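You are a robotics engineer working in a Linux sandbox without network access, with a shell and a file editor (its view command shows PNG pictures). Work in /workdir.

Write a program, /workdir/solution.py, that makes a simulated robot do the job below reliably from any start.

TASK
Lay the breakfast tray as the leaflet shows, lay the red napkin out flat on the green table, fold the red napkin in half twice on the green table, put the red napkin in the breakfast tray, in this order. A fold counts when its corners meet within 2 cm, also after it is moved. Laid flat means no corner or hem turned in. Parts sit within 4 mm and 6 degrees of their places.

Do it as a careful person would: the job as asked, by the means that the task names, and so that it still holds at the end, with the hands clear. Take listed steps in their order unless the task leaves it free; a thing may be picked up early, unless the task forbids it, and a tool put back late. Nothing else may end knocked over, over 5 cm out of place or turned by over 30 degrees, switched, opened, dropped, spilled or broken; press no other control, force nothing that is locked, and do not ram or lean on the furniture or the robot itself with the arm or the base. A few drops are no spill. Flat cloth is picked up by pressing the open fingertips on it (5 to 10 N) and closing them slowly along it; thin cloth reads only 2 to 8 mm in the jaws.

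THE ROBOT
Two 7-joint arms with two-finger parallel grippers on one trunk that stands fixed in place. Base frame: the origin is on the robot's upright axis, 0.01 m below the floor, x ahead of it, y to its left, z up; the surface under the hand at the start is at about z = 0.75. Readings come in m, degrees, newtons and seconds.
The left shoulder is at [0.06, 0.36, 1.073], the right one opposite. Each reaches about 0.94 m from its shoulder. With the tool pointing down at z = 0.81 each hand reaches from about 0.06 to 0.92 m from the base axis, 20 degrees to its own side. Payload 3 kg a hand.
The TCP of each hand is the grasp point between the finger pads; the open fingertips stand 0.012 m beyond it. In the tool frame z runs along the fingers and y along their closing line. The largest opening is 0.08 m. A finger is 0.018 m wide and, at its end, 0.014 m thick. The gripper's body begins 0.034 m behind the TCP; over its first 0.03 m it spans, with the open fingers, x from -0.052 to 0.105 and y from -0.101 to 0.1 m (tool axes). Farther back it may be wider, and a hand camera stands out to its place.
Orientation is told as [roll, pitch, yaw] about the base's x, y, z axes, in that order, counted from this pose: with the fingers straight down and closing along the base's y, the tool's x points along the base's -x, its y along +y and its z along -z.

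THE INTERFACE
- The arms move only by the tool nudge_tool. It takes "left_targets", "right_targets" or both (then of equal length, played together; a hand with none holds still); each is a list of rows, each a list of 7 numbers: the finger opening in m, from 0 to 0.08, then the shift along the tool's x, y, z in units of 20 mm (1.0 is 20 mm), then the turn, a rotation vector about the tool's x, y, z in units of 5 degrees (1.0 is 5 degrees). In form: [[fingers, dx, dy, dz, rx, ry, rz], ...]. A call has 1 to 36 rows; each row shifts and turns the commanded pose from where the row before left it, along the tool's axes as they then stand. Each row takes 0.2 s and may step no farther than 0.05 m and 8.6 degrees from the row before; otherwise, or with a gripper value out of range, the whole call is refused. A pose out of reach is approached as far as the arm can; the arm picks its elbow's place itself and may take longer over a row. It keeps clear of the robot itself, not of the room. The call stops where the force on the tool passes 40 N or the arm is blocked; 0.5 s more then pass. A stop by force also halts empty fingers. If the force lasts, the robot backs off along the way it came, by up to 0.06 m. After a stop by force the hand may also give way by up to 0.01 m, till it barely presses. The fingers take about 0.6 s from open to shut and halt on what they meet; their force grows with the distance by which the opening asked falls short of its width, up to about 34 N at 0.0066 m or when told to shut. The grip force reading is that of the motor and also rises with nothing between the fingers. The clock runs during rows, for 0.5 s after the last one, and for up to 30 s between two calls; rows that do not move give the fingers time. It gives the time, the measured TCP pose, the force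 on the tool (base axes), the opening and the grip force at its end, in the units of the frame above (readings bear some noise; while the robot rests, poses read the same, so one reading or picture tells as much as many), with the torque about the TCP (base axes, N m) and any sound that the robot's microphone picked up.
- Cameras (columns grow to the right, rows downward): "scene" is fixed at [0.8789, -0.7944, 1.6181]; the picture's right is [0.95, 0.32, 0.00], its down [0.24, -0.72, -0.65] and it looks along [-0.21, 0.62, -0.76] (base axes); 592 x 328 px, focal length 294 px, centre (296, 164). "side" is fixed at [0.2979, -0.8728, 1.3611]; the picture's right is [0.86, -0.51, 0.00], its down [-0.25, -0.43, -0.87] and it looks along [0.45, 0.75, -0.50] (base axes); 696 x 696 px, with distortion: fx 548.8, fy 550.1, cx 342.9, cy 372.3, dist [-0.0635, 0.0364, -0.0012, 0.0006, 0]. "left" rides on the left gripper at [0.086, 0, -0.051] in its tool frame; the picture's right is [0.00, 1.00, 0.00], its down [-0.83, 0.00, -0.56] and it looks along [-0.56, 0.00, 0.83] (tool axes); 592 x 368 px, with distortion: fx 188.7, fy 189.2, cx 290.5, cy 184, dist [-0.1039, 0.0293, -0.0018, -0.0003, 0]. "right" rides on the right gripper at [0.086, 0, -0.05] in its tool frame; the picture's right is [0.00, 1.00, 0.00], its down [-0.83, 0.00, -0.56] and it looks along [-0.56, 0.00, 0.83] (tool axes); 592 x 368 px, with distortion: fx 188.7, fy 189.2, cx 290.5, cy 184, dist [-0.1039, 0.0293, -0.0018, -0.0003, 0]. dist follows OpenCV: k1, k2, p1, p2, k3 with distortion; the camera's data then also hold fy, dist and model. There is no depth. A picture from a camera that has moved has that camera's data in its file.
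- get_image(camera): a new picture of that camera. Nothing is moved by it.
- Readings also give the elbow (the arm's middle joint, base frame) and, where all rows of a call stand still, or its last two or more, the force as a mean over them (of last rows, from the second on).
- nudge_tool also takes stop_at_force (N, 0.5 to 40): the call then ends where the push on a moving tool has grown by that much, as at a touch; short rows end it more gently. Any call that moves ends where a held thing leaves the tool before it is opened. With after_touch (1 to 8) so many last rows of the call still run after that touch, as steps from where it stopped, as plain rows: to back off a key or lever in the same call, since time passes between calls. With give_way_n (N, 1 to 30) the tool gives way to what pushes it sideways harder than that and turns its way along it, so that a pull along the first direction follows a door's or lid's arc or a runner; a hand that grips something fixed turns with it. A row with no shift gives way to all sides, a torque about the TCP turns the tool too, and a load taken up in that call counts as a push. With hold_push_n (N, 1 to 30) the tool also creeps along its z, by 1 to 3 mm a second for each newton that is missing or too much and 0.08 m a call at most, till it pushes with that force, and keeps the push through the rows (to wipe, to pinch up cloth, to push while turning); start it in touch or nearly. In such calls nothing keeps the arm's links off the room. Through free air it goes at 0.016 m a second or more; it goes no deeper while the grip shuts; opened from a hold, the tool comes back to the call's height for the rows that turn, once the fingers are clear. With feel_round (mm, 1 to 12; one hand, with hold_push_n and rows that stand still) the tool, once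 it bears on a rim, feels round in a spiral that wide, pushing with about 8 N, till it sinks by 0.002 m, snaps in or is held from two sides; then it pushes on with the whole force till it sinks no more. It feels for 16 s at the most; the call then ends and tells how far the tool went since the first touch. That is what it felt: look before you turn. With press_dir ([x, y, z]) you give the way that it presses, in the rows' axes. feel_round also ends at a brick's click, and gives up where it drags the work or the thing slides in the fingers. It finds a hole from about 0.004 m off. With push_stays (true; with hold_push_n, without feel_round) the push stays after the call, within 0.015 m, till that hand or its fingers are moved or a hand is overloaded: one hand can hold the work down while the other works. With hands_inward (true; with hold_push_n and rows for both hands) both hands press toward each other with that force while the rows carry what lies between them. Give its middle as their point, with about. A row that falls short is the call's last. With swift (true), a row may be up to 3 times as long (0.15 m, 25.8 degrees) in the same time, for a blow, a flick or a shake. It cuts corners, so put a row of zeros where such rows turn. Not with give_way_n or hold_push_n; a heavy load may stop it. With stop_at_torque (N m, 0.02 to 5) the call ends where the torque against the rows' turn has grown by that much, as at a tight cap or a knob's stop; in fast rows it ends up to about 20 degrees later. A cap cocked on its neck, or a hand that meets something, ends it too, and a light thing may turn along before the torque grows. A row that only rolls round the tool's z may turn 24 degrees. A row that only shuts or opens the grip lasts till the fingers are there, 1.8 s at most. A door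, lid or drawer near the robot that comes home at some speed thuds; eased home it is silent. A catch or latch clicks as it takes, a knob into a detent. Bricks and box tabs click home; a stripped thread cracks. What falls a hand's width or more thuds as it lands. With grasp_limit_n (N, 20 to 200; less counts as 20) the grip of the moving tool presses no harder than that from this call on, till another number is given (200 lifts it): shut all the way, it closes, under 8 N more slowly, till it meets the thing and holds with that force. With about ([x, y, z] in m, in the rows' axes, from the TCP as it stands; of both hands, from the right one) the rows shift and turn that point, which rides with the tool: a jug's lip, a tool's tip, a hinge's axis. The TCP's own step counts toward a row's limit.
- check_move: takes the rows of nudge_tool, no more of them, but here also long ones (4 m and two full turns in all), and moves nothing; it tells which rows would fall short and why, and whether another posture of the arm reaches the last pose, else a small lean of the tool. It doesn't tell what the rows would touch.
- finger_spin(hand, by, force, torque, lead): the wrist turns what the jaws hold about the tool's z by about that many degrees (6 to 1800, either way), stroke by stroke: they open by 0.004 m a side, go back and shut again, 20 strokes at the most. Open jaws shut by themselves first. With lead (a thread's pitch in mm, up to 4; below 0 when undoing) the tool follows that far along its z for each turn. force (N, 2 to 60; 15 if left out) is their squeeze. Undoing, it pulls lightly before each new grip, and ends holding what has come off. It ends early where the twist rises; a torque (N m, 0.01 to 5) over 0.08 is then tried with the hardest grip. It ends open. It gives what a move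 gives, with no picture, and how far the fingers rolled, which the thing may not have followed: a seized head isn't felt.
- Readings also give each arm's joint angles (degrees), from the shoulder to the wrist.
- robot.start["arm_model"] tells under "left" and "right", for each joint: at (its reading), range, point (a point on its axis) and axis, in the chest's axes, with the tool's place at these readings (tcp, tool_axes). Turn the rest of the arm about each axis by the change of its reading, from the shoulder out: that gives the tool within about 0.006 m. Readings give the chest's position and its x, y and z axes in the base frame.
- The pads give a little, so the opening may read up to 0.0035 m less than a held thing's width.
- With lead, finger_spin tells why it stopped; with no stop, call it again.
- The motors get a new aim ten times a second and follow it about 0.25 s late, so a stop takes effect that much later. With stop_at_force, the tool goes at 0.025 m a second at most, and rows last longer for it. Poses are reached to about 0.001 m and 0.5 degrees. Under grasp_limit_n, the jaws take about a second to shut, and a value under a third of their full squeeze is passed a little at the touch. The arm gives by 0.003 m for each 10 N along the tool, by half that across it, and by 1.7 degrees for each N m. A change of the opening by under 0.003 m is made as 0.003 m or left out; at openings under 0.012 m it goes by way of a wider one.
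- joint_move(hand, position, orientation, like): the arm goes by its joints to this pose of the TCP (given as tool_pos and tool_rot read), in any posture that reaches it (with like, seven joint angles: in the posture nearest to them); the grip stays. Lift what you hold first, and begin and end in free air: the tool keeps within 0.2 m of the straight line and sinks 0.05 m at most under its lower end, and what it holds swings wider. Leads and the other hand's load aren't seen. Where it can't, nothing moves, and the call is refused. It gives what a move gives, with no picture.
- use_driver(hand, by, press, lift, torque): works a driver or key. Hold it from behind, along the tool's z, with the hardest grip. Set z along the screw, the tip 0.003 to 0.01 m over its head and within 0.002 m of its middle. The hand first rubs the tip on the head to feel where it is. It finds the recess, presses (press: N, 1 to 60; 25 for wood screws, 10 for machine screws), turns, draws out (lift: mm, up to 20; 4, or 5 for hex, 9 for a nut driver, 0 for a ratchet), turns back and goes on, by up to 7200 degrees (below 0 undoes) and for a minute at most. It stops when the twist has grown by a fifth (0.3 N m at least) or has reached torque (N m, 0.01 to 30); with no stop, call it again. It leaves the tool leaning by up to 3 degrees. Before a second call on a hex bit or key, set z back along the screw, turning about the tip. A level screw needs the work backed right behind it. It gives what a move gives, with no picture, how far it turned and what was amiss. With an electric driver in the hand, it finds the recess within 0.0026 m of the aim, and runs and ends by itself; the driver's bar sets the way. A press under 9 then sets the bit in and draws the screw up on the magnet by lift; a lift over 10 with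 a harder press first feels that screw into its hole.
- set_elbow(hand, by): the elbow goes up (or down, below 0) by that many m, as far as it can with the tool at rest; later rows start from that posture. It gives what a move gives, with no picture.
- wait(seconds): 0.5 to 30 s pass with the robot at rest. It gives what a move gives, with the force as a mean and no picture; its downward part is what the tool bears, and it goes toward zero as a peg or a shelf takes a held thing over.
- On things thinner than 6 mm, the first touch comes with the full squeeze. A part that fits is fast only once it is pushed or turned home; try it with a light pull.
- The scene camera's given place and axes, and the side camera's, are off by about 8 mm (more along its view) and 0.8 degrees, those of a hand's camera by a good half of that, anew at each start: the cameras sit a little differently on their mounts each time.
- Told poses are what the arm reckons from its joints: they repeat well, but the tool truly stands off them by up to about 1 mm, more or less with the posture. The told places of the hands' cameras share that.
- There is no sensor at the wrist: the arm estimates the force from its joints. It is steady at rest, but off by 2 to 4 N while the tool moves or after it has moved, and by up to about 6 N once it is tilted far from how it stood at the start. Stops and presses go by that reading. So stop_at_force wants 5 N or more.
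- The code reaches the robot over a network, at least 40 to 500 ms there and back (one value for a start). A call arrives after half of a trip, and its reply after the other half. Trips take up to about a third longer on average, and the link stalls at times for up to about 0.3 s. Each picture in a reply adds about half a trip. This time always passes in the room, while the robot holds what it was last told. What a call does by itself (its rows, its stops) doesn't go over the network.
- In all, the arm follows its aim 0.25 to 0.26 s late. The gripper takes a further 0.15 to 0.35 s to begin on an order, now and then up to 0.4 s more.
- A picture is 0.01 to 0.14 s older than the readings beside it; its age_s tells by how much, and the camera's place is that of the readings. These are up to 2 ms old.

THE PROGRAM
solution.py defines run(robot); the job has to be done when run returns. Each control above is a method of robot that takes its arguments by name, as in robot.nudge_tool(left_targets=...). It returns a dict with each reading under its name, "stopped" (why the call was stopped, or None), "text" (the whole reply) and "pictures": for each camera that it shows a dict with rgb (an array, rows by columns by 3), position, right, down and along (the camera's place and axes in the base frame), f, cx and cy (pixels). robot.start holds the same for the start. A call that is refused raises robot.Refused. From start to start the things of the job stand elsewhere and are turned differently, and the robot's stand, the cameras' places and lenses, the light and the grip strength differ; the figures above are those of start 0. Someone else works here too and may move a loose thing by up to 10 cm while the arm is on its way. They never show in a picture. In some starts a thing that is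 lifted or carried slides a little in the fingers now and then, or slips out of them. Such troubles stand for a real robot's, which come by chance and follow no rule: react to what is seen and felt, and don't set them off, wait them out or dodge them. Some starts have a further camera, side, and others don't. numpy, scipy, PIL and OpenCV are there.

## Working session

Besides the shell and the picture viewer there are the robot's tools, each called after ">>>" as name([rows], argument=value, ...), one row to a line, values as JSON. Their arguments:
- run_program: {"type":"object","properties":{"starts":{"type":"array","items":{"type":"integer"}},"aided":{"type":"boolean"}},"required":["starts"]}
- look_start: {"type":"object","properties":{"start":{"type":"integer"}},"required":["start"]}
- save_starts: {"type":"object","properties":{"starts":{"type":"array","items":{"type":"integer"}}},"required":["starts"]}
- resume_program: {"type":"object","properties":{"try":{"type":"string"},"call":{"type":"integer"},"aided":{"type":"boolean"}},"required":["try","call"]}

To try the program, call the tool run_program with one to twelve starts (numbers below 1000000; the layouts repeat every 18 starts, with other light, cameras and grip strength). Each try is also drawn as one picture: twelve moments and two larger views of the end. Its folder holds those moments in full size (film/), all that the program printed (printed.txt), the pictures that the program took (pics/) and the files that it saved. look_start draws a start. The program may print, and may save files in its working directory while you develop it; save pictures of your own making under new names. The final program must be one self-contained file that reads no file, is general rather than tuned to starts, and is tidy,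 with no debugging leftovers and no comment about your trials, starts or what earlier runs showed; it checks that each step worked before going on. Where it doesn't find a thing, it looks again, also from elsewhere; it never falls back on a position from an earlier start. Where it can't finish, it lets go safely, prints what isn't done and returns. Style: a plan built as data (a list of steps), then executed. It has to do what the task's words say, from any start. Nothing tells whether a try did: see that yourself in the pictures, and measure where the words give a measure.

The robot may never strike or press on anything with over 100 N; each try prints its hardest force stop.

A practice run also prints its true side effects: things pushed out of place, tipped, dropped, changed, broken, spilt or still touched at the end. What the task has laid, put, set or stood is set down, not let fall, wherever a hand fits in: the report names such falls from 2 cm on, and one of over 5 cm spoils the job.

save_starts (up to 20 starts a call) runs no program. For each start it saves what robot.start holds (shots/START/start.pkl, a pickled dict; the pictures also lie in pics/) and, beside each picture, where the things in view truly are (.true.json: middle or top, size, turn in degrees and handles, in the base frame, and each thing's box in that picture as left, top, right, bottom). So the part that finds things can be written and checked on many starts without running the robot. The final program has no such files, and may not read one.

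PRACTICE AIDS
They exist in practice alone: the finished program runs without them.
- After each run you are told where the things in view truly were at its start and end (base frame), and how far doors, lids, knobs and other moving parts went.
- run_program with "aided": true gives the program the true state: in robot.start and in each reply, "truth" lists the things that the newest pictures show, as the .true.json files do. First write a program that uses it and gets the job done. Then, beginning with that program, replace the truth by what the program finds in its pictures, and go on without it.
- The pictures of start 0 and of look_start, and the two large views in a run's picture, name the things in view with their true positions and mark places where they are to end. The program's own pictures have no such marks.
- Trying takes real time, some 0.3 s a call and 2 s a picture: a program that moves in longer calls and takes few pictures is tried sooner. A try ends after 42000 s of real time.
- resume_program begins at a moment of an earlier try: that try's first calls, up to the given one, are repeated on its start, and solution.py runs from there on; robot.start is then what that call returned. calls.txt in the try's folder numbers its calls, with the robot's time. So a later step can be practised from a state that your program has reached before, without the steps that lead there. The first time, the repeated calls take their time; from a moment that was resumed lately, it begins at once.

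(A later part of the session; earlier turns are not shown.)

View /workdir/pics/a.png

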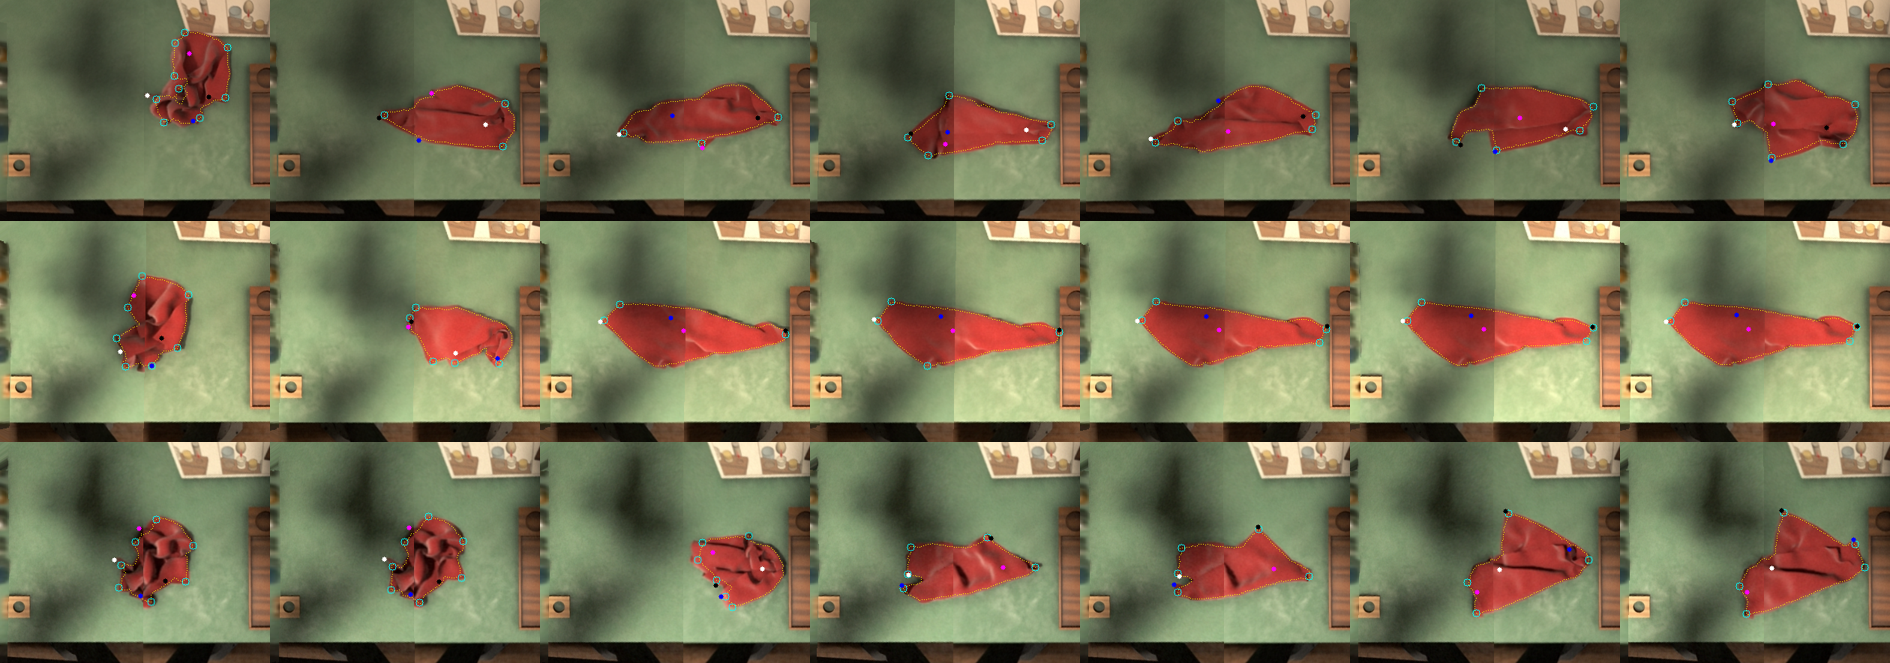

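```bash
cd /workdir && wc -l src/*.py dev/*.py && cat src/80_cloth.py dev/cd.py dev/x.py
```

```text
  114 src/10_base.py
  129 src/20_shapes.py
  179 src/30_view.py
  172 src/40_world.py
  127 src/50_arms.py
  130 src/60_bench.py
  295 src/70_parts.py
  100 src/80_cloth.py
   60 dev/base0.py
   67 dev/cd.py
   61 dev/debug.py
   24 dev/e1.py
   19 dev/e2.py
   20 dev/e3.py
   19 dev/e4.py
    4 dev/e5.py
    6 dev/e6.py
   12 dev/r1.py
   24 dev/x.py
 1562 total


# ---------------------------------------------------------------- seeing and holding the napkin

NAPKIN = 0.36
PINCH_GAP, PINCH_PUSH = 0.03, 7
EDGE_STEP = 0.002

# A corner's sides are the directions in which the outline leaves it: onward and backward.
Corner = namedtuple("Corner", "point sides angle bluntness")


def line_through(points):
    middle = points.mean(axis=0)
    direction = np.linalg.svd(points - middle, full_matrices=False)[2][0]
    return middle, direction * np.sign(direction @ (points[-1] - points[0]))


class Sheet:
    """The napkin's outline as it shows from above."""

    def __init__(self, bench, views):
        self.chart = chart = Chart(views, shifted(bench.table, [0, 0, 0.003, 0, 0, 0]), bench.table_half + 0.05, 0.002)
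        found = patches(ndimage.binary_fill_holes(~chart.opened(~chart.opened(chart.cloth, 0.002), 0.004)))
        if not found or found[0].sum() * chart.cell ** 2 < 0.05 * NAPKIN ** 2:
            raise Setback("the napkin is nowhere to be seen")
        self.mask = found[0]
        self.share = self.mask.sum() * (chart.cell / NAPKIN) ** 2
        self.middle = chart.points[self.mask].mean(axis=0)
        cells = cv2.findContours(self.mask.astype(np.uint8), cv2.RETR_EXTERNAL, cv2.CHAIN_APPROX_NONE)[0][0]
        loop = ndimage.gaussian_filter1d(chart.point(cells[:, 0, ::-1]), 1, axis=0, mode="wrap")
        run = np.r_[0, np.cumsum(norm(np.diff(loop, axis=0)))]
        self.edge = np.array([np.interp(np.arange(0, run[-1], EDGE_STEP), run, c) for c in loop.T]).T
        angles = angle_between(*(np.roll(self.edge, k, axis=0) - self.edge for k in (14, -14)))
        peaks = (angles == ndimage.minimum_filter1d(angles, 21, mode="wrap")) & (angles < 140)
        corners = [self.corner_at(k) for k in np.flatnonzero(peaks)]
        self.corners = [c for c in corners if np.cross(*c.sides)[2] > 0]

    def corner_at(self, k):
        lines = [line_through(self.edge[(k + way * np.arange(4, 24)) % len(self.edge)]) for way in (1, -1)]
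        (a, onward), (b, backward) = lines
        meeting = a + onward * np.linalg.lstsq(np.c_[onward, -backward], b - a, rcond=None)[0][0]
        bluntness = norm(meeting - self.edge[k])
        return Corner(meeting if bluntness < 0.007 else self.edge[k], np.array([onward, backward]),
                      angle_between(onward, backward), bluntness)

    def ends(self):
        """The two points of the outline that lie farthest apart."""
        apart = norm(self.edge[:, None] - self.edge)
        return self.edge[list(np.unravel_index(apart.argmax(), apart.shape))]

    def inward(self, point):
        near = self.mask & (norm(self.chart.points - point) < 0.04)
        return unit(self.chart.points[near].mean(axis=0) - point)


def look_at_napkin(bench, middle):
    yaw = bearing(bench.table[:, 0])
    bench.travel({hand: reaching(bench.arms, hand, at_height(middle, bench.top + 0.36)
                                 + 0.19 * SIDE[hand] * bench.table[:3, 1], yaw - 90 * SIDE[hand]) for hand in HANDS})
    return Sheet(bench, [bench.arms.look(hand) for hand in HANDS])


def pinch(bench, grips, gap=PINCH_GAP, push=PINCH_PUSH):
    """Press the open fingertips on the cloth in these poses and close them slowly."""
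    arms = bench.arms
    arms.gap.update(dict.fromkeys(grips, gap))
    bench.travel({hand: at_height(grips[hand], bench.top + 0.04) if hand in grips else bench.parked(hand)
                  for hand in HANDS})
    arms.follow({hand: [at_height(p, bench.top + FINGERTIP + 0.004)] for hand, p in grips.items()}, 0.025,
                stop_at_force=7)
    arms.jaws(dict.fromkeys(grips, 0.0), rows=10, pause=5, hold_push_n=push, grasp_limit_n=FIRM)
    for hand in grips:
        arms.aim[hand] = arms.measured(hand)


def release(bench, hands):
    arms = bench.arms
    arms.jaws(dict.fromkeys(hands, 0.04), rows=4)
    arms.move({hand: [raised(arms.aim[hand], 0.07)] for hand in hands}, 0.1)
    arms.gap.update(dict.fromkeys(hands, OPEN))


def reaching(arms, hand, point, yaw):
    """The pose at this point with the fingers down, or tipped outward as far as the arm's length asks."""
    axis = unit(np.cross(point - arms.shoulder[hand], UP))
    poses = [tool_pose(shifted(tool_frame(pose(point, yaw)), np.r_[0, 0, 0, tilt * axis])) for tilt in range(0, 61, 3)]
    return max(poses, key=lambda p: min(arms.ease(hand, p), 0.01))


def lead(bench, ways, yaws, speed=0.2):
    """Lead the hands through these points."""
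    bench.arms.move({hand: [reaching(bench.arms, hand, point, yaws[hand]) for point in way]
                     for hand, way in ways.items()}, speed)


def shake(bench, hands, stroke, times=3):
    arms = bench.arms
    arms.move({hand: [arms.aim[hand] + np.r_[stroke, 0, 0, 0], arms.aim[hand]] * times for hand in hands},
              0.74, swift=True)
import os
def tp(b, x, y, z=0.0): return placed(b.table, [x, y, z])
def intab(b, p): return (placed(inverse(b.table), p) * 1e3).round().astype(int).tolist()
def own(): return np.array(Spy.me.truth['red napkin']['own_corners'])
def nap(b):
    t = Spy.me.truth.get('red napkin')
    return t and (intab(b, t['own_corners']), t['lies_open'], round((t['top_z'] - b.top) * 1e3))
def hands(b): return [(h[0], intab(b, b.arms.measured(h)[:3]), round(b.arms.opening(h) * 1e3, 1), b.arms.force(h).round().tolist()) for h in HANDS]
def snap(b, cam='scene'):
    b.robot.get_image(camera=cam); log('snap', nap(b), hands(b))
_sheet = Sheet.__init__
def _sheet2(self, b, views, *a):
    _sheet(self, b, views, *a)
    c = self.chart; px = [v.project(c.points) for v in views]
    k = np.argmin([np.where(v.shows(p), norm(c.points - v.eye), 9) for v, p in zip(views, px)], axis=0)
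    im = np.choose(k[..., None], [sample(v.rgb, p) for v, p in zip(views, px)]).astype(np.uint8).copy()
    def cell(p): return tuple(int(q) for q in np.round((placed(inverse(c.frame), p)[:2] + c.half) / c.cell)[::-1])
    for p in self.edge[::3]: im[cell(p)[::-1]] = (255, 255, 0)
    for q in getattr(self, 'corners', []): cv2.circle(im, cell(q.point), 5, (0, 255, 255), 1)
    if 'red napkin' in Spy.me.truth:
        for p, col in zip(own(), [(255, 255, 255), (0, 0, 255), (0, 0, 0), (255, 0, 255)]): cv2.circle(im, cell(p), 3, col, -1)
    im = im[:310, 30:][::-1, ::-1].copy()
    cv2.putText(im, f'{Spy.me.n} {self.share:.2f}', (4, 14), 0, 0.5, (255, 255, 255), 1)
    cv2.imwrite(f'top_{Spy.me.n:04d}.png', im[..., ::-1])
    np.savez_compressed(f'mask_{Spy.me.n:04d}.npz', mask=self.mask, frame=c.frame, half=c.half, own=own() if 'red napkin' in Spy.me.truth else 0)
    log('sheet', round(self.share, 3), nap(b))
Sheet.__init__ = _sheet2
trace('pinch', lambda r, b, g, *a, **k: hands(b))
def restored(robot, src):
    b = Bench(robot); D = pickle.load(open(f'/workdir/runs/{src}/data.pkl', 'rb'))
    for h in HANDS: b.arms.mount[h].error = D['mount'][h][1]
    b.table, b.table_half, b.tray = D['table'], D['half'], D['tray']
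    return b
def way(b, hand, pts, yaw): return [reaching(b.arms, hand, p, yaw) for p in pts]
def corner_out(s, c, r=0.04):
    near = s.mask & (norm((s.chart.points - c)[..., :2]) < r)
    return unit((c - s.chart.points[near].mean(axis=0)) * [1, 1, 0])
def drop(b, *hs):
    b.arms.jaws(dict.fromkeys(hs, .04), 3); b.arms.move({h: [raised(b.arms.aim[h], .06)] for h in hs}, .1)
def clear_parts(b):
    a = b.arms; spots = [tp(b, x, .465) for x in (-.17, -.1, -.03, .04, .11)]
    order = sorted(PARTS, key=lambda p: -p.height if p is not EGG else 0)
    for part, spot in zip(order, spots):
        t = true_frame(part); g = grip_point(part, t); a.gap['left'] = OPEN
        yaw = wrapped(bearing(t[:, 2]), -40, 180) if not is_upright(t) else -20
        a.go('left', *b.route('left', pose(g, yaw), .13)); a.jaws({'left': 0.0})
        a.go('left', *b.route('left', pose(at_height(spot, g[2] + .001 + .02 * (part is EGG)), bearing(b.table[:, 0])), .16)); a.jaws({'left': OPEN})
def one_hand(b, s, c, M, hand='left'):
    a = b.arms; Y = bearing(b.table[:, 0]); i = s.inward(c); sg = SIDE[hand]; ey = b.table[:3, 1] * sg
    pinch(b, {hand: pose(c + .022 * i, wrapped(bearing(i), -50 * sg, 180))})
    y = {hand: Y - 90 * sg}
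    lead(b, {hand: [at_height(c, b.top + .15), M + UP * .53]}, y)
    shake(b, [hand], -.1 * UP); shake(b, [hand], .09 * ey); snap(b)
    lead(b, {hand: np.linspace(M + .25 * ey + UP * .5, M - .23 * ey + UP * .02, 5)}, y, .17)
    release(b, [hand]); return M - .23 * ey
def two_hands(b, grips, M, x0, x1, height):
    a = b.arms; ex, ey = b.table[:3, 0], b.table[:3, 1]
    pinch(b, grips)
    span = grips['left'][:3] - grips['right'][:3]; mid = (grips['left'][:3] + grips['right'][:3]) / 2; turn = wrapped(bearing(ey) - bearing(span)); w = norm(span)
    yaws = {h: grips[h][5] + turn for h in HANDS}
    a.move({h: [raised(a.aim[h], .1)] for h in HANDS}, .15)
    lead(b, {h: [M + UP * height + SIDE[h] * ey * w / 2] for h in HANDS}, yaws)
    r = a.follow({h: [reaching(a, h, M + UP * height + SIDE[h] * ey * min(w / 2 + .04, .25), yaws[h])] for h in HANDS}, .008, stop_at_force=5)
    w2 = norm(a.measured('left')[:3] - a.measured('right')[:3]); log('stretch', w, w2, r); w2 -= .008
    snap(b)
    lead(b, {h: np.linspace(M + x0 * ex + UP * height, M + x1 * ex + UP * .02, 5) + SIDE[h] * ey * w2 / 2 for h in HANDS}, yaws, .15)
    release(b, HANDS)
@spied
def run(robot):
    b = Bench(robot); b.get_bearings(); clear_parts(b)
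    a = b.arms; Y = bearing(b.table[:, 0]); M = tp(b, -.14, .085); ex, ey = b.table[:3, 0], b.table[:3, 1]
    last = None
    for k in range(6):
        s = look_at_napkin(b, M); e = s.ends(); D = norm(e[0] - e[1])
        log('D', round(D, 3), [(intab(b, c.point)[:2], round(c.angle), round(c.bluntness * 1e3)) for c in s.corners])
        if s.share > .96: break
        true = [c for c in s.corners if norm((own() - c.point)[:, :2]).min() < .02]
        pairs = [sorted((c, d), key=lambda c: -c.point @ ey) for c, d in combinations(true, 2) if .27 < norm(c.point - d.point) < .38 and (norm(own() - c.point).argmin() - norm(own() - d.point).argmin()) % 2]
        try:
            if pairs and s.share > .45:
                c, d = max(pairs, key=lambda p: (p[0].point - p[1].point) @ ey); n = bearing(c.point - d.point) - 90
                two_hands(b, {h: pose(q.point + .025 * s.inward(q.point), n) for h, q in zip(HANDS, (c, d))}, M, .2, -.17, .37)
            elif D > .44:
                e = sorted(e, key=lambda p: -p @ ey); n = bearing(e[0] - e[1]) - 90
                two_hands(b, {h: pose(q + .035 * s.inward(q) + .015 * heading(n), n) for h, q in zip(HANDS, e)}, M, -.22, .11, .3)
            else:
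                c = min(s.corners, key=lambda c: c.angle).point if last is None else s.edge[norm(s.edge - last).argmax()]
                last = one_hand(b, s, c, M)
        except Setback as e:
            log('FAIL', e); release(b, HANDS)
    else: look_at_napkin(b, M)
```

```bash
cd /workdir && cat src/10_base.py src/50_arms.py src/60_bench.py
```

```text
"""Lay the breakfast tray, then spread the napkin, fold it twice and put it in the tray.

The job is the list PLAN at the end of this file. Lengths are in metres and angles in degrees.
A tool pose is [x, y, z, roll, pitch, yaw] as the robot reads it; a frame is a 4 x 4 matrix.
"""
from collections import namedtuple
from copy import copy
from itertools import combinations, product

import cv2
import numpy as np
from scipy import ndimage
from scipy.optimize import least_squares
from scipy.spatial.transform import Rotation

HANDS = ("left", "right")
UP = np.array([0.0, 0.0, 1.0])


class Setback(Exception):
    """An attempt did not work out; the step may be tried again."""


# ---------------------------------------------------------------- geometry

def norm(v):
    return np.linalg.norm(v, axis=-1)


def unit(v):
    return v / np.maximum(norm(v), 1e-12)[..., None]


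def heading(angle):
    """The level unit vector that points that many degrees left of the base's x."""
    return np.array([np.cos(np.radians(angle)), np.sin(np.radians(angle)), 0.0])


def bearing(v):
    return np.degrees(np.arctan2(v[1], v[0]))


def wrapped(angle, middle=0.0, period=360.0):
    return (angle - middle + period / 2) % period - period / 2 + middle


def angle_between(a, b):
    return np.degrees(np.arccos(np.clip(np.sum(unit(a) * unit(b), -1), -1, 1)))


def frame(rotation, origin):
    result = np.eye(4)
    result[:3, :3], result[:3, 3] = rotation, origin
    return result


def level_frame(origin, yaw=0.0, tilt=0.0):
    """A frame whose z leans by tilt toward the heading yaw."""
    return frame(Rotation.from_euler("yz", [tilt, yaw], degrees=True).as_matrix(), origin)


def shifted(start, by):
    """The frame moved by by[:3] and turned about its own origin by the rotation vector by[3:]."""
    turn = cv2.Rodrigues(np.radians(np.asarray(by[3:6], float)))[0]
    return frame(turn @ start[:3, :3], start[:3, 3] + by[:3])


def inverse(f):
    return frame(f[:3, :3].T, -f[:3, :3].T @ f[:3, 3])


def placed(f, points):
    return np.asarray(points, float) @ f[:3, :3].T + f[:3, 3]


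def pose(position, yaw=0.0, lean=0.0, roll=0.0):
    """A tool pose. A positive lean tips the hand about its closing line, camera side up."""
    return np.array([*position, roll, lean, yaw], float)


def raised(p, by):
    result = np.array(p, float)
    result[2] += by
    return result


def at_height(p, z):
    return raised(p, z - p[2])


POINTING_DOWN = np.diag([-1.0, 1.0, -1.0])


def tool_frame(p):
    return frame(Rotation.from_euler("xyz", p[3:], degrees=True).as_matrix() @ POINTING_DOWN, p[:3])


def tool_pose(f):
    return np.r_[f[:3, 3], Rotation.from_matrix(f[:3, :3] @ POINTING_DOWN).as_euler("xyz", degrees=True)]


def box(xs, ys, zs, spacing=1.0):
    """A lattice of points that fills the box with these ranges."""
    axes = [np.linspace(a, b, int(abs(b - a) / spacing) + 2) for a, b in (xs, ys, zs)]
    return np.array(list(product(*axes)))


def circle(radius, z, count):
    """Points and counter-clockwise tangents of a level circle round the z axis."""
    a = np.linspace(0, 2 * np.pi, count, endpoint=False)
    return (np.c_[radius * np.cos(a), radius * np.sin(a), np.full(count, z)],
            np.c_[-np.sin(a), np.cos(a), np.zeros(count)])


# ---------------------------------------------------------------- moving the arms

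ROW_TIME, MAX_ROWS = 0.2, 36
MIDDLE_YAW = {"left": -60.0, "right": 60.0}
WRIST_BEHIND_TCP, WRIST_OFFSET, WRIST_REACH = 0.207, 0.088, (0.27, 0.70)
SQUEEZE, FIRM = 22, 200


def other(hand):
    return HANDS[1 - HANDS.index(hand)]


class Arms:
    """Moves the tools through poses given in the base frame, and takes the hands' pictures."""

    def __init__(self, robot):
        self.robot = robot
        self.state = robot.wait(seconds=0.5)
        self.aim = {hand: self.measured(hand) for hand in HANDS}
        self.gap = {hand: self.opening(hand) for hand in HANDS}
        self.mount = {}
        for hand in HANDS:
            picture = robot.get_image(camera=hand)["pictures"][hand]
            self.mount[hand] = Mount(inverse(tool_frame(self.aim[hand])) @ camera_frame(picture))
        chest = frame(np.array(self.state["chest axes"]).T, self.state["chest position"])
        self.shoulder = {"left": placed(chest, [0.06, 0.36, 0]), "right": placed(chest, [0.06, -0.36, 0])}

    def measured(self, hand):
        return self.unwound(hand, np.r_[self.state[hand + "_tool_pos"], self.state[hand + "_tool_rot"]])

    def opening(self, hand):
        return float(np.clip(self.state[hand + "_finger_gap"], 0, OPEN))

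    def is_gripping(self, hand):
        """Whether the fingers, told to shut, stay apart on something solid."""
        self.rest(1.5)
        return self.gap[hand] == 0 and self.opening(hand) > 0.015

    def force(self, hand):
        return np.array(self.state[hand + "_force"], float)

    @staticmethod
    def unwound(hand, p):
        """The pose with its yaw counted the way round that this wrist can turn."""
        return np.r_[p[:5], wrapped(p[5], MIDDLE_YAW[hand])]

    def ease(self, hand, p):
        """About how far the pose lies within the arm's range; below zero it is out of reach."""
        tool = tool_frame(p)
        pointing = tool[:3, 2]
        flange = tool[:3, 3] - WRIST_BEHIND_TCP * pointing - self.shoulder[hand]
        outward = unit(flange - (flange @ pointing) * pointing)
        stretch = norm(flange - WRIST_OFFSET * outward)
        twist = np.degrees(np.arctan2(tool[:3, 1] @ outward, -tool[:3, 0] @ outward))
        twist = abs(wrapped(twist + 45 * np.sign(MIDDLE_YAW[hand])))
        forearm = np.degrees(np.arccos(np.clip((stretch ** 2 + 0.0476) / (0.786 * stretch), -1, 1)))
        bend = angle_between(flange - WRIST_OFFSET * outward, pointing) - forearm - 12
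        return min(stretch - WRIST_REACH[0], WRIST_REACH[1] - stretch, (145 - twist) / 500, (bend + 22) / 500)

    def steps(self, paths, speed):
        """For each hand, its aim and then one pose a row along its path; the hands keep time."""
        stops = {hand: [self.aim[hand]] + [self.unwound(hand, p) for p in path] for hand, path in paths.items()}
        legs = np.array([np.diff(way, axis=0) for way in stops.values()])
        rows = np.maximum(norm(legs[..., :3]) / (speed * ROW_TIME), abs(legs[..., 3:]).sum(-1) / 8.4)
        counts = np.maximum(np.ceil(rows.max(axis=0) - 1e-6), 1).astype(int)
        return {hand: np.vstack([way[0]] + [np.linspace(a, b, n + 1)[1:] for a, b, n in zip(way, way[1:], counts)])
                for hand, way in stops.items()}

    def rows(self, hand, poses):
        frames = [tool_frame(p) for p in poses]
        changes = [inverse(a) @ b for a, b in zip(frames, frames[1:])]
        return [np.r_[self.gap[hand], change[:3, 3] / 0.02,
                      Rotation.from_matrix(change[:3, :3]).as_rotvec(degrees=True) / 5].tolist()
                for change in changes]

    def can_follow(self, hand, path):
        poses = self.steps({hand: path}, 0.24)[hand]
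        poses = poses[np.unique(np.linspace(0, len(poses) - 1, MAX_ROWS).round().astype(int))]
        return "would fall short" not in self.robot.check_move(**{hand + "_targets": self.rows(hand, poses)})["text"]

    def follow(self, paths, speed, **options):
        """Play the paths; gives why the robot stopped on the way, or None."""
        steps = self.steps(paths, speed)
        for first in range(0, len(next(iter(steps.values()))) - 1, MAX_ROWS):
            chunk = {hand: poses[first:first + MAX_ROWS + 1] for hand, poses in steps.items()}
            self.state = self.robot.nudge_tool(
                **{hand + "_targets": self.rows(hand, poses) for hand, poses in chunk.items()}, **options)
            arrived = [self.take_aim(hand, poses) for hand, poses in chunk.items()]
            if self.state["stopped"] or not all(arrived):
                return self.state["stopped"] or "the arm fell short"
        return None

    def take_aim(self, hand, poses):
        """Keep track of the commanded pose after a call; tells whether the tool got to the last pose."""
        now = self.measured(hand)
        miss = now - poses[-1]
        close = norm(miss[:3]) < 0.003 and norm(miss[3:]) < 1.5 and not self.state["stopped"]
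        self.aim[hand] = poses[-1] + (0.15 if close else 1.0) * miss
        return norm(miss[:3]) < 0.012 and norm(miss[3:]) < 5

    def move(self, paths, speed=0.24, **options):
        stopped = self.follow(paths, speed, **options)
        if stopped:
            raise Setback(stopped)

    def go(self, hand, *poses, speed=0.24):
        self.move({hand: poses}, speed)

    def touch(self, hand, goal, force=6, speed=0.012):
        """Move toward the goal till the tool meets something; tells whether it did."""
        return self.follow({hand: [goal]}, speed, stop_at_force=force) is not None

    def jaws(self, gaps, rows=1, pause=0, **options):
        """Bring the fingers of these hands to these openings over so many rows, after a pause of rows."""
        targets = {hand + "_targets": [[float(g), 0, 0, 0, 0, 0, 0] for g in
                                       [self.gap[hand]] * pause + [*np.linspace(self.opening(hand), gap, rows + 1)[1:]]]
                   for hand, gap in gaps.items()}
        self.state = self.robot.nudge_tool(**targets, **options)
        self.gap.update(gaps)

    def rest(self, seconds):
        self.state = self.robot.wait(seconds=seconds)

    def look(self, hand):
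        return View(self.robot.get_image(camera=hand)["pictures"][hand], self.mount[hand], self.opening(hand))


# ---------------------------------------------------------------- the workplace

SIDE = {"left": 1.0, "right": -1.0}
TALL, LOW, HEAP = 0.28, 0.02, 0.07
OVER_THINGS = 0.13
STANDPOINTS = [[(0.0, 0.0, 0.34), (0.09, 0.08, 0.34)],
               [(-0.06, -0.08, 0.3), (0.12, 0.0, 0.24)],
               [(-0.05, 0.14, 0.24), (0.12, 0.15, 0.24), (0.0, -0.12, 0.34)]]


class Bench:
    """The arms, and what is known of the table and of the things on it."""

    def __init__(self, robot):
        self.robot, self.arms = robot, Arms(robot)
        self.table = self.table_half = self.tray = self.chart = self.heights = None
        self.views, self.parts, self.laid = [], {}, set()

    @property
    def top(self):
        return self.table[2, 3]

    def get_bearings(self):
        """Find the table and the tray, and calibrate the hands' cameras."""
        arms = self.arms
        if min(arms.gap.values()) < OPEN:
            arms.jaws(dict.fromkeys(HANDS, OPEN))
        first = [arms.look(hand) for hand in HANDS]
        scene = View(self.robot.get_image(camera="scene")["pictures"]["scene"])
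        self.table, self.table_half = find_table(first + [scene], 0.75)
        views = self.look_from_above()
        for pair in zip(first, views):
            calibrate_on_pads(pair)
        self.table, self.table_half = find_table(views, self.top)
        tray = find_tray(views, Chart(views, self.table, self.table_half - 0.02, 0.003))
        views += self.look_at_tray(tray)
        self.tray = calibrate_on_tray(views, tray)
        if support(views[2:], tray_outline, self.tray)[0] < 0.3:
            raise Setback("the tray could not be measured")
        self.table, self.table_half = find_table(views[:2], self.tray[2, 3])
        self.map_table(views[:2])

    def look_from_above(self, ahead=0.0, aside=0.0, height=0.34):
        x, y = min(self.table[0, 3] - 0.08, 0.56) + ahead, self.table[1, 3] + 0.02 + aside
        self.travel({hand: pose([x - (hand == "right") * max(ahead, 0), y + 0.24 * SIDE[hand], self.top + height],
                                0, 20) for hand in HANDS})
        return [self.arms.look(hand) for hand in HANDS]

    def look_at_tray(self, tray):
        views = []
        for point, yaw, lean in (([0.05, 0, 0.15], 0, 15), ([0.06, 0.05, 0.13], 60, 0)):
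            self.arms.go("right", pose(placed(tray, point), bearing(tray[:, 0]) + yaw, lean))
            views.append(self.arms.look("right"))
        return views

    def survey(self, standpoints):
        """Look over the whole table, measure the tray and chart what stands where."""
        views = [view for standpoint in standpoints for view in self.look_from_above(*standpoint)]
        if support(views, tray_border, self.tray)[0] < 0.4:
            tray = find_tray(views, Chart(views, self.table, self.table_half - 0.02, 0.003))
            tray[2, 3] = self.top
            self.note_tray(tray)
        close = self.look_at_tray(self.tray)
        for view, part in product(close, self.laid):
            view.ignore(placed(self.parts[part], part.skin))
        _, tray = best_shift(close, tray_outline, self.tray, square_of_shifts(0.006, 0.001))
        self.note_tray(refined(close, tray_outline, tray, [0.003, 0.003, 0, 0, 0, 1], (4, 2)))
        self.map_table(views)

    def note_tray(self, tray):
        for part in self.laid:
            self.parts[part] = tray @ inverse(self.tray) @ self.parts[part]
        self.tray = tray

    def map_table(self, views):
        """Chart the table: how high the tray, the leaflet and other things stand on it."""
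        self.views = views
        self.chart = chart = Chart(views, self.table, self.table_half - 0.012, 0.003)
        in_tray = placed(inverse(self.tray), chart.points)[..., :2]
        self.on_tray = (abs(in_tray) < TRAY_HALF + 0.004).all(-1)
        hollow = (abs(in_tray - TRAY_BED[:2]) < TRAY_BED_HALF).all(-1)
        hollow |= np.any([norm(in_tray - well[:2]) < 0.004 for well in WELLS], axis=0)
        self.ground = np.select([hollow, self.on_tray], [TRAY_FLOOR, TRAY_TOP])
        others = ~chart.bare & ~chart.cloth & ~self.on_tray
        self.tall = others & (chart.distance_to(chart.opened(others, 0.05)) < 0.025)
        leaning = np.minimum(LOW + 3.2 * chart.cell * np.cumsum(self.tall, axis=0), TALL)
        self.fixed = np.select([self.tall, chart.opened(others, 0.006)], [leaning, LOW], self.ground)
        self.note_heights()

    def note_heights(self, without=None):
        """Make the maps of what a hand must stay above: with a narrow and with a wide berth."""
        heights = self.fixed.astype(np.float32)
        for part, where in sorted(self.parts.items(), key=lambda item: item[0] is not without):
            skin = placed(where, part.skin)
            apart = norm((self.chart.points - where[:3, 3])[..., :2]) - norm((skin - where[:3, 3])[:, :2]).max()
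            if part is not without:
                heights[apart < 0] = skin[:, 2].max() - self.top
            elif skin[:, 2].min() < self.top + 0.003:
                heights[(apart < 0.03) & ~self.tall & ~self.on_tray] = 0
        self.heights = [cv2.dilate(heights, cv2.getStructuringElement(cv2.MORPH_ELLIPSE, (n, n))) for n in (3, 7, 13)]

    def clearance(self, points, berth=0):
        return (points[..., 2] - self.top - self.chart.read(self.heights[berth], points)).min()

    def route(self, hand, goal, height):
        """Up, across and down to the goal, in a bow toward the robot if something tall is in the way."""
        start, goal = self.arms.aim[hand], self.arms.unwound(hand, goal)
        up, over = (at_height(p, max(p[2], self.top + height)) for p in (start, goal))
        for bow in (0.0, 0.06, 0.12, 0.2):
            back = np.r_[-bow * self.table[:3, 0], 0, 0, 0]
            way = [up, 0.8 * up + 0.2 * over + back, 0.2 * up + 0.8 * over + back, over]
            passed = np.vstack([np.linspace(a, b, 8)[1:] for a, b in zip(way, way[1:])])[2:-3]
            if self.heights is None or min(self.clearance(placed(tool_frame(p), HAND_BODY), 1) for p in passed) > 0:
                break
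        return way + [goal]

    def travel(self, goals, height=OVER_THINGS, speed=0.24):
        self.arms.move({hand: self.route(hand, goal, height) for hand, goal in goals.items()}, speed)

    def parked(self, hand):
        return pose([0.36, 0.54 * SIDE[hand], self.top + 0.34])

    def send(self, hand, goal, **options):
        """Bring one hand to the goal and the other one out of its way."""
        idle = other(hand)
        if norm(self.arms.aim[idle][:2] - goal[:2]) < 0.3:
            self.travel({idle: self.parked(idle)})
        self.travel({hand: goal, idle: self.parked(idle)}, **options)
```

```bash
cd /workdir && ls runs | tail -12 && ls runs/014_start8 runs/014_start8/pics && cat lg.sh mont.py tops.py && W=260 ./lg.sh 014 8 | tail -40
```

```text
011_start3
011_start4
011_start5
011_start7
011_start8
011_start9
012_start9
013_start9
014_start12
014_start3
014_start8
014_start9
runs/014_start8:
calls.txt
data.pkl
film
film.png
log.txt
mask_0037.npz
mask_0050.npz
mask_0063.npz
mask_0076.npz
mask_0089.npz
mask_0102.npz
mask_0115.npz
pics
printed.txt
solution.py
top_0037.png
top_0050.png
top_0063.png
top_0076.png
top_0089.png
top_0102.png
top_0115.png

runs/014_start8/pics:
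000_left.json
000_left.png
000_right.json
000_right.png
000_scene.json
000_scene.png
000_side.json
000_side.png
002_left.json
002_left.png
003_right.json
003_right.png
005_left.json
005_left.png
006_right.json
006_right.png
007_scene.json
007_scene.png
009_left.json
009_left.png
010_right.json
010_right.png
013_right.json
013_right.png
015_right.json
015_right.png
046_left.json
046_left.png
047_right.json
047_right.png
057_scene.json
057_scene.png
064_left.json
064_left.png
065_right.json
065_right.png
075_scene.json
075_scene.png
082_left.json
082_left.png
083_right.json
083_right.png
093_scene.json
093_scene.png
099_left.json
099_left.png
100_right.json
100_right.png
109_scene.json
109_scene.png
115_left.json
115_left.png
116_right.json
116_right.png
124_scene.json
124_scene.png
129_left.json
129_left.png
131_right.json
131_right.png
139_scene.json
139_scene.png
144_left.json
144_left.png
145_right.json
145_right.png
#!/bin/sh
# lg.sh run start from to : compact log
sed -n "${3:-1},${4:-999}p" runs/$1_start$2/log.txt | sed "s/np.float64//g; s/[',]//g; s/  */ /g; s/tilt /t/g; s/; the commanded pose is now the measured one//" | grep -v "touch (False" | cut -c1-${W:-170}
import sys,glob
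from PIL import Image
def mont(files,out,cols=2,scale=1.0):
    ims=[Image.open(f).convert('RGB') if isinstance(f,str) else Image.fromarray(f) for f in files]
    ims=[i.resize((int(i.width*scale),int(i.height*scale)),Image.BICUBIC) for i in ims]
    w=max(i.width for i in ims);h=max(i.height for i in ims)
    M=Image.new('RGB',(w*min(cols,len(ims)),h*((len(ims)+cols-1)//cols)))
    for k,i in enumerate(ims): M.paste(i,((k%cols)*w,(k//cols)*h))
    M.save(out)
if __name__=='__main__':
    mont(sys.argv[3:],'/workdir/pics/a.png',int(sys.argv[1]),float(sys.argv[2]))
import sys,glob,os
from PIL import Image
from mont import mont
import numpy as np
# tops.py PATTERN cols scale [from [to]] : one row (or more) per run
d=sys.argv[1]; cols=int(sys.argv[2]); sc=float(sys.argv[3]); sl=slice(*[int(a) for a in sys.argv[4:]],*([None] if len(sys.argv)<6 else []))
ims=[]
for dd in sorted(glob.glob(f'runs/{d}'),key=lambda x:int(x.split('start')[1])):
    row=[np.array(Image.open(f))[15:,40:400] for f in sorted(glob.glob(dd+'/top_*.png'))[sl]]
    ims+=row+[np.zeros((295,360,3),np.uint8)]*(-len(row)%cols)
mont(ims,'pics/a.png',cols,sc)
[37 64s] sheet 0.237 ([[-161 146 1] [-200 61 7] [-127 35 43] [-11 109 1]] 0.27 69)
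[37 64s] D 0.258 [([-199 62] 120 6) ([-152 -7] 126 1) ([-10 -37] 117 3) ([40 87] 102 7) ([-45 126] 123 1) ([-126 155] 91 5) ([-202 131] 63 8)]
[40 75s] ! nudge_tool [stopped in row 13 (left hand): the held thing left the tool]
[40 75s] pinch [(l [-185 117 16] 5.9 [0.0 -1.0 1.0]) (r [-250 -441 340] 79.9 [1.0 1.0 0.0])]
[44 84s] snap ([[-186 15 322] [-183 53 409] [-66 53 220] [-113 -22 189]] 0.11 540) [(l [-142 88 530] 1.9 [0.0 0.0 0.0]) (r [-250 -440 341] 79.9 [-0.0 2.0 0.0])]
[50 99s] sheet 0.23 ([[-165 -29 1] [-180 -140 1] [-82 90 3] [-96 97 14]] 0.25 45)
[50 99s] D 0.282 [([-195 -145] 84 2) ([-44 78] 111 6) ([-72 94] 104 8) ([-187 32] 110 0) ([-192 -26] 142 13)]
[53 112s] pinch [(l [-77 73 15] 1.9 [-2.0 0.0 7.0]) (r [-250 -441 340] 79.9 [-1.0 0.0 -1.0])]
[57 120s] snap ([[-141 122 30] [-106 82 201] [-139 101 512] [-117 -5 173]] 0.11 531) [(l [-140 86 527] 1.9 [-1.0 1.0 -1.0]) (r [-251 -441 341] 79.9 [-0.0 -1.0 0.0])]
[63 140s] sheet 0.379 ([[-82 305 2] [-72 117 3] [-106 -189 34] [-106 84 3]] 0.4 34)
[63 140s] D 0.483 [([-116 -189] 46 25) ([-35 253] 133 2) ([-79 295] 94 2)]
[66 158s] pinch [(l [-62 255 14] 0.0 [-0.0 -1.0 8.0]) (r [-101 -153 14] 0.0 [0.0 2.0 7.0])]
[69 169s] stretch 0.41350529897765365 0.49059594372558774 None
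[70 169s] snap ([[-77 295 8] [-67 117 13] [-103 -199 1] [-106 85 4]] 0.39 25) [(l [-139 330 300] 0.0 [1.0 -2.0 -1.0]) (r [-139 -160 300] 0.0 [0.0 2.0 0.0])]
[76 182s] sheet 0.366 ([[-77 295 8] [-67 117 13] [-103 -199 1] [-106 85 4]] 0.39 25)
[76 182s] D 0.486 [([-111 -198] 57 16) ([-28 249] 111 3) ([-81 286] 101 3) ([-200 154] 137 2)]
[79 197s] pinch [(l [-63 250 14] 0.0 [1.0 -2.0 7.0]) (r [-103 -163 14] 0.0 [-1.0 3.0 6.0])]
[82 206s] stretch 0.4177993615386606 0.4948142681855486 None
[83 206s] snap ([[-80 313 2] [-68 130 12] [-95 -193 1] [-104 96 3]] 0.4 23) [(l [-141 332 300] 0.0 [0.0 -1.0 -1.0]) (r [-140 -163 300] 0.0 [1.0 2.0 1.0])]
[89 219s] sheet 0.374 ([[-80 313 2] [-68 130 12] [-95 -193 1] [-104 96 3]] 0.4 23)
[89 219s] D 0.49 [([-138 -172] 116 4) ([-102 -190] 89 4) ([-29 264] 114 2) ([-79 302] 105 3)]
[92 236s] pinch [(l [-63 264 14] 0.0 [-1.0 -1.0 8.0]) (r [-94 -154 14] 0.0 [1.0 2.0 7.0])]
[95 245s] stretch 0.42209118531677536 0.5014381816335888 None
[96 245s] snap ([[-81 326 2] [-67 143 11] [-96 -180 8] [-102 109 3]] 0.4 23) [(l [-142 336 300] 0.0 [0.0 -1.0 0.0]) (r [-139 -165 298] 0.0 [0.0 2.0 1.0])]
[102 258s] sheet 0.373 ([[-81 326 2] [-67 143 11] [-96 -180 8] [-102 109 3]] 0.4 23)
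[102 258s] D 0.49 [([-134 -164] 115 6) ([-99 -182] 76 7) ([-30 276] 120 1) ([-80 314] 107 4)]
[105 277s] pinch [(l [-65 277 14] 0.0 [-1.0 -2.0 6.0]) (r [-95 -144 14] 1.9 [2.0 -0.0 8.0])]
[108 286s] stretch 0.4226189376374657 0.5001298431407588 None
[109 286s] snap ([[-82 343 2] [-65 156 11] [-94 -167 1] [-101 122 3]] 0.41 24) [(l [-140 334 301] 0.0 [1.0 -2.0 -0.0]) (r [-138 -166 298] 0.0 [0.0 2.0 1.0])]
[115 300s] sheet 0.378 ([[-82 343 3] [-65 156 11] [-94 -167 1] [-101 122 3]] 0.41 24)
[115 300s] END real 531
```

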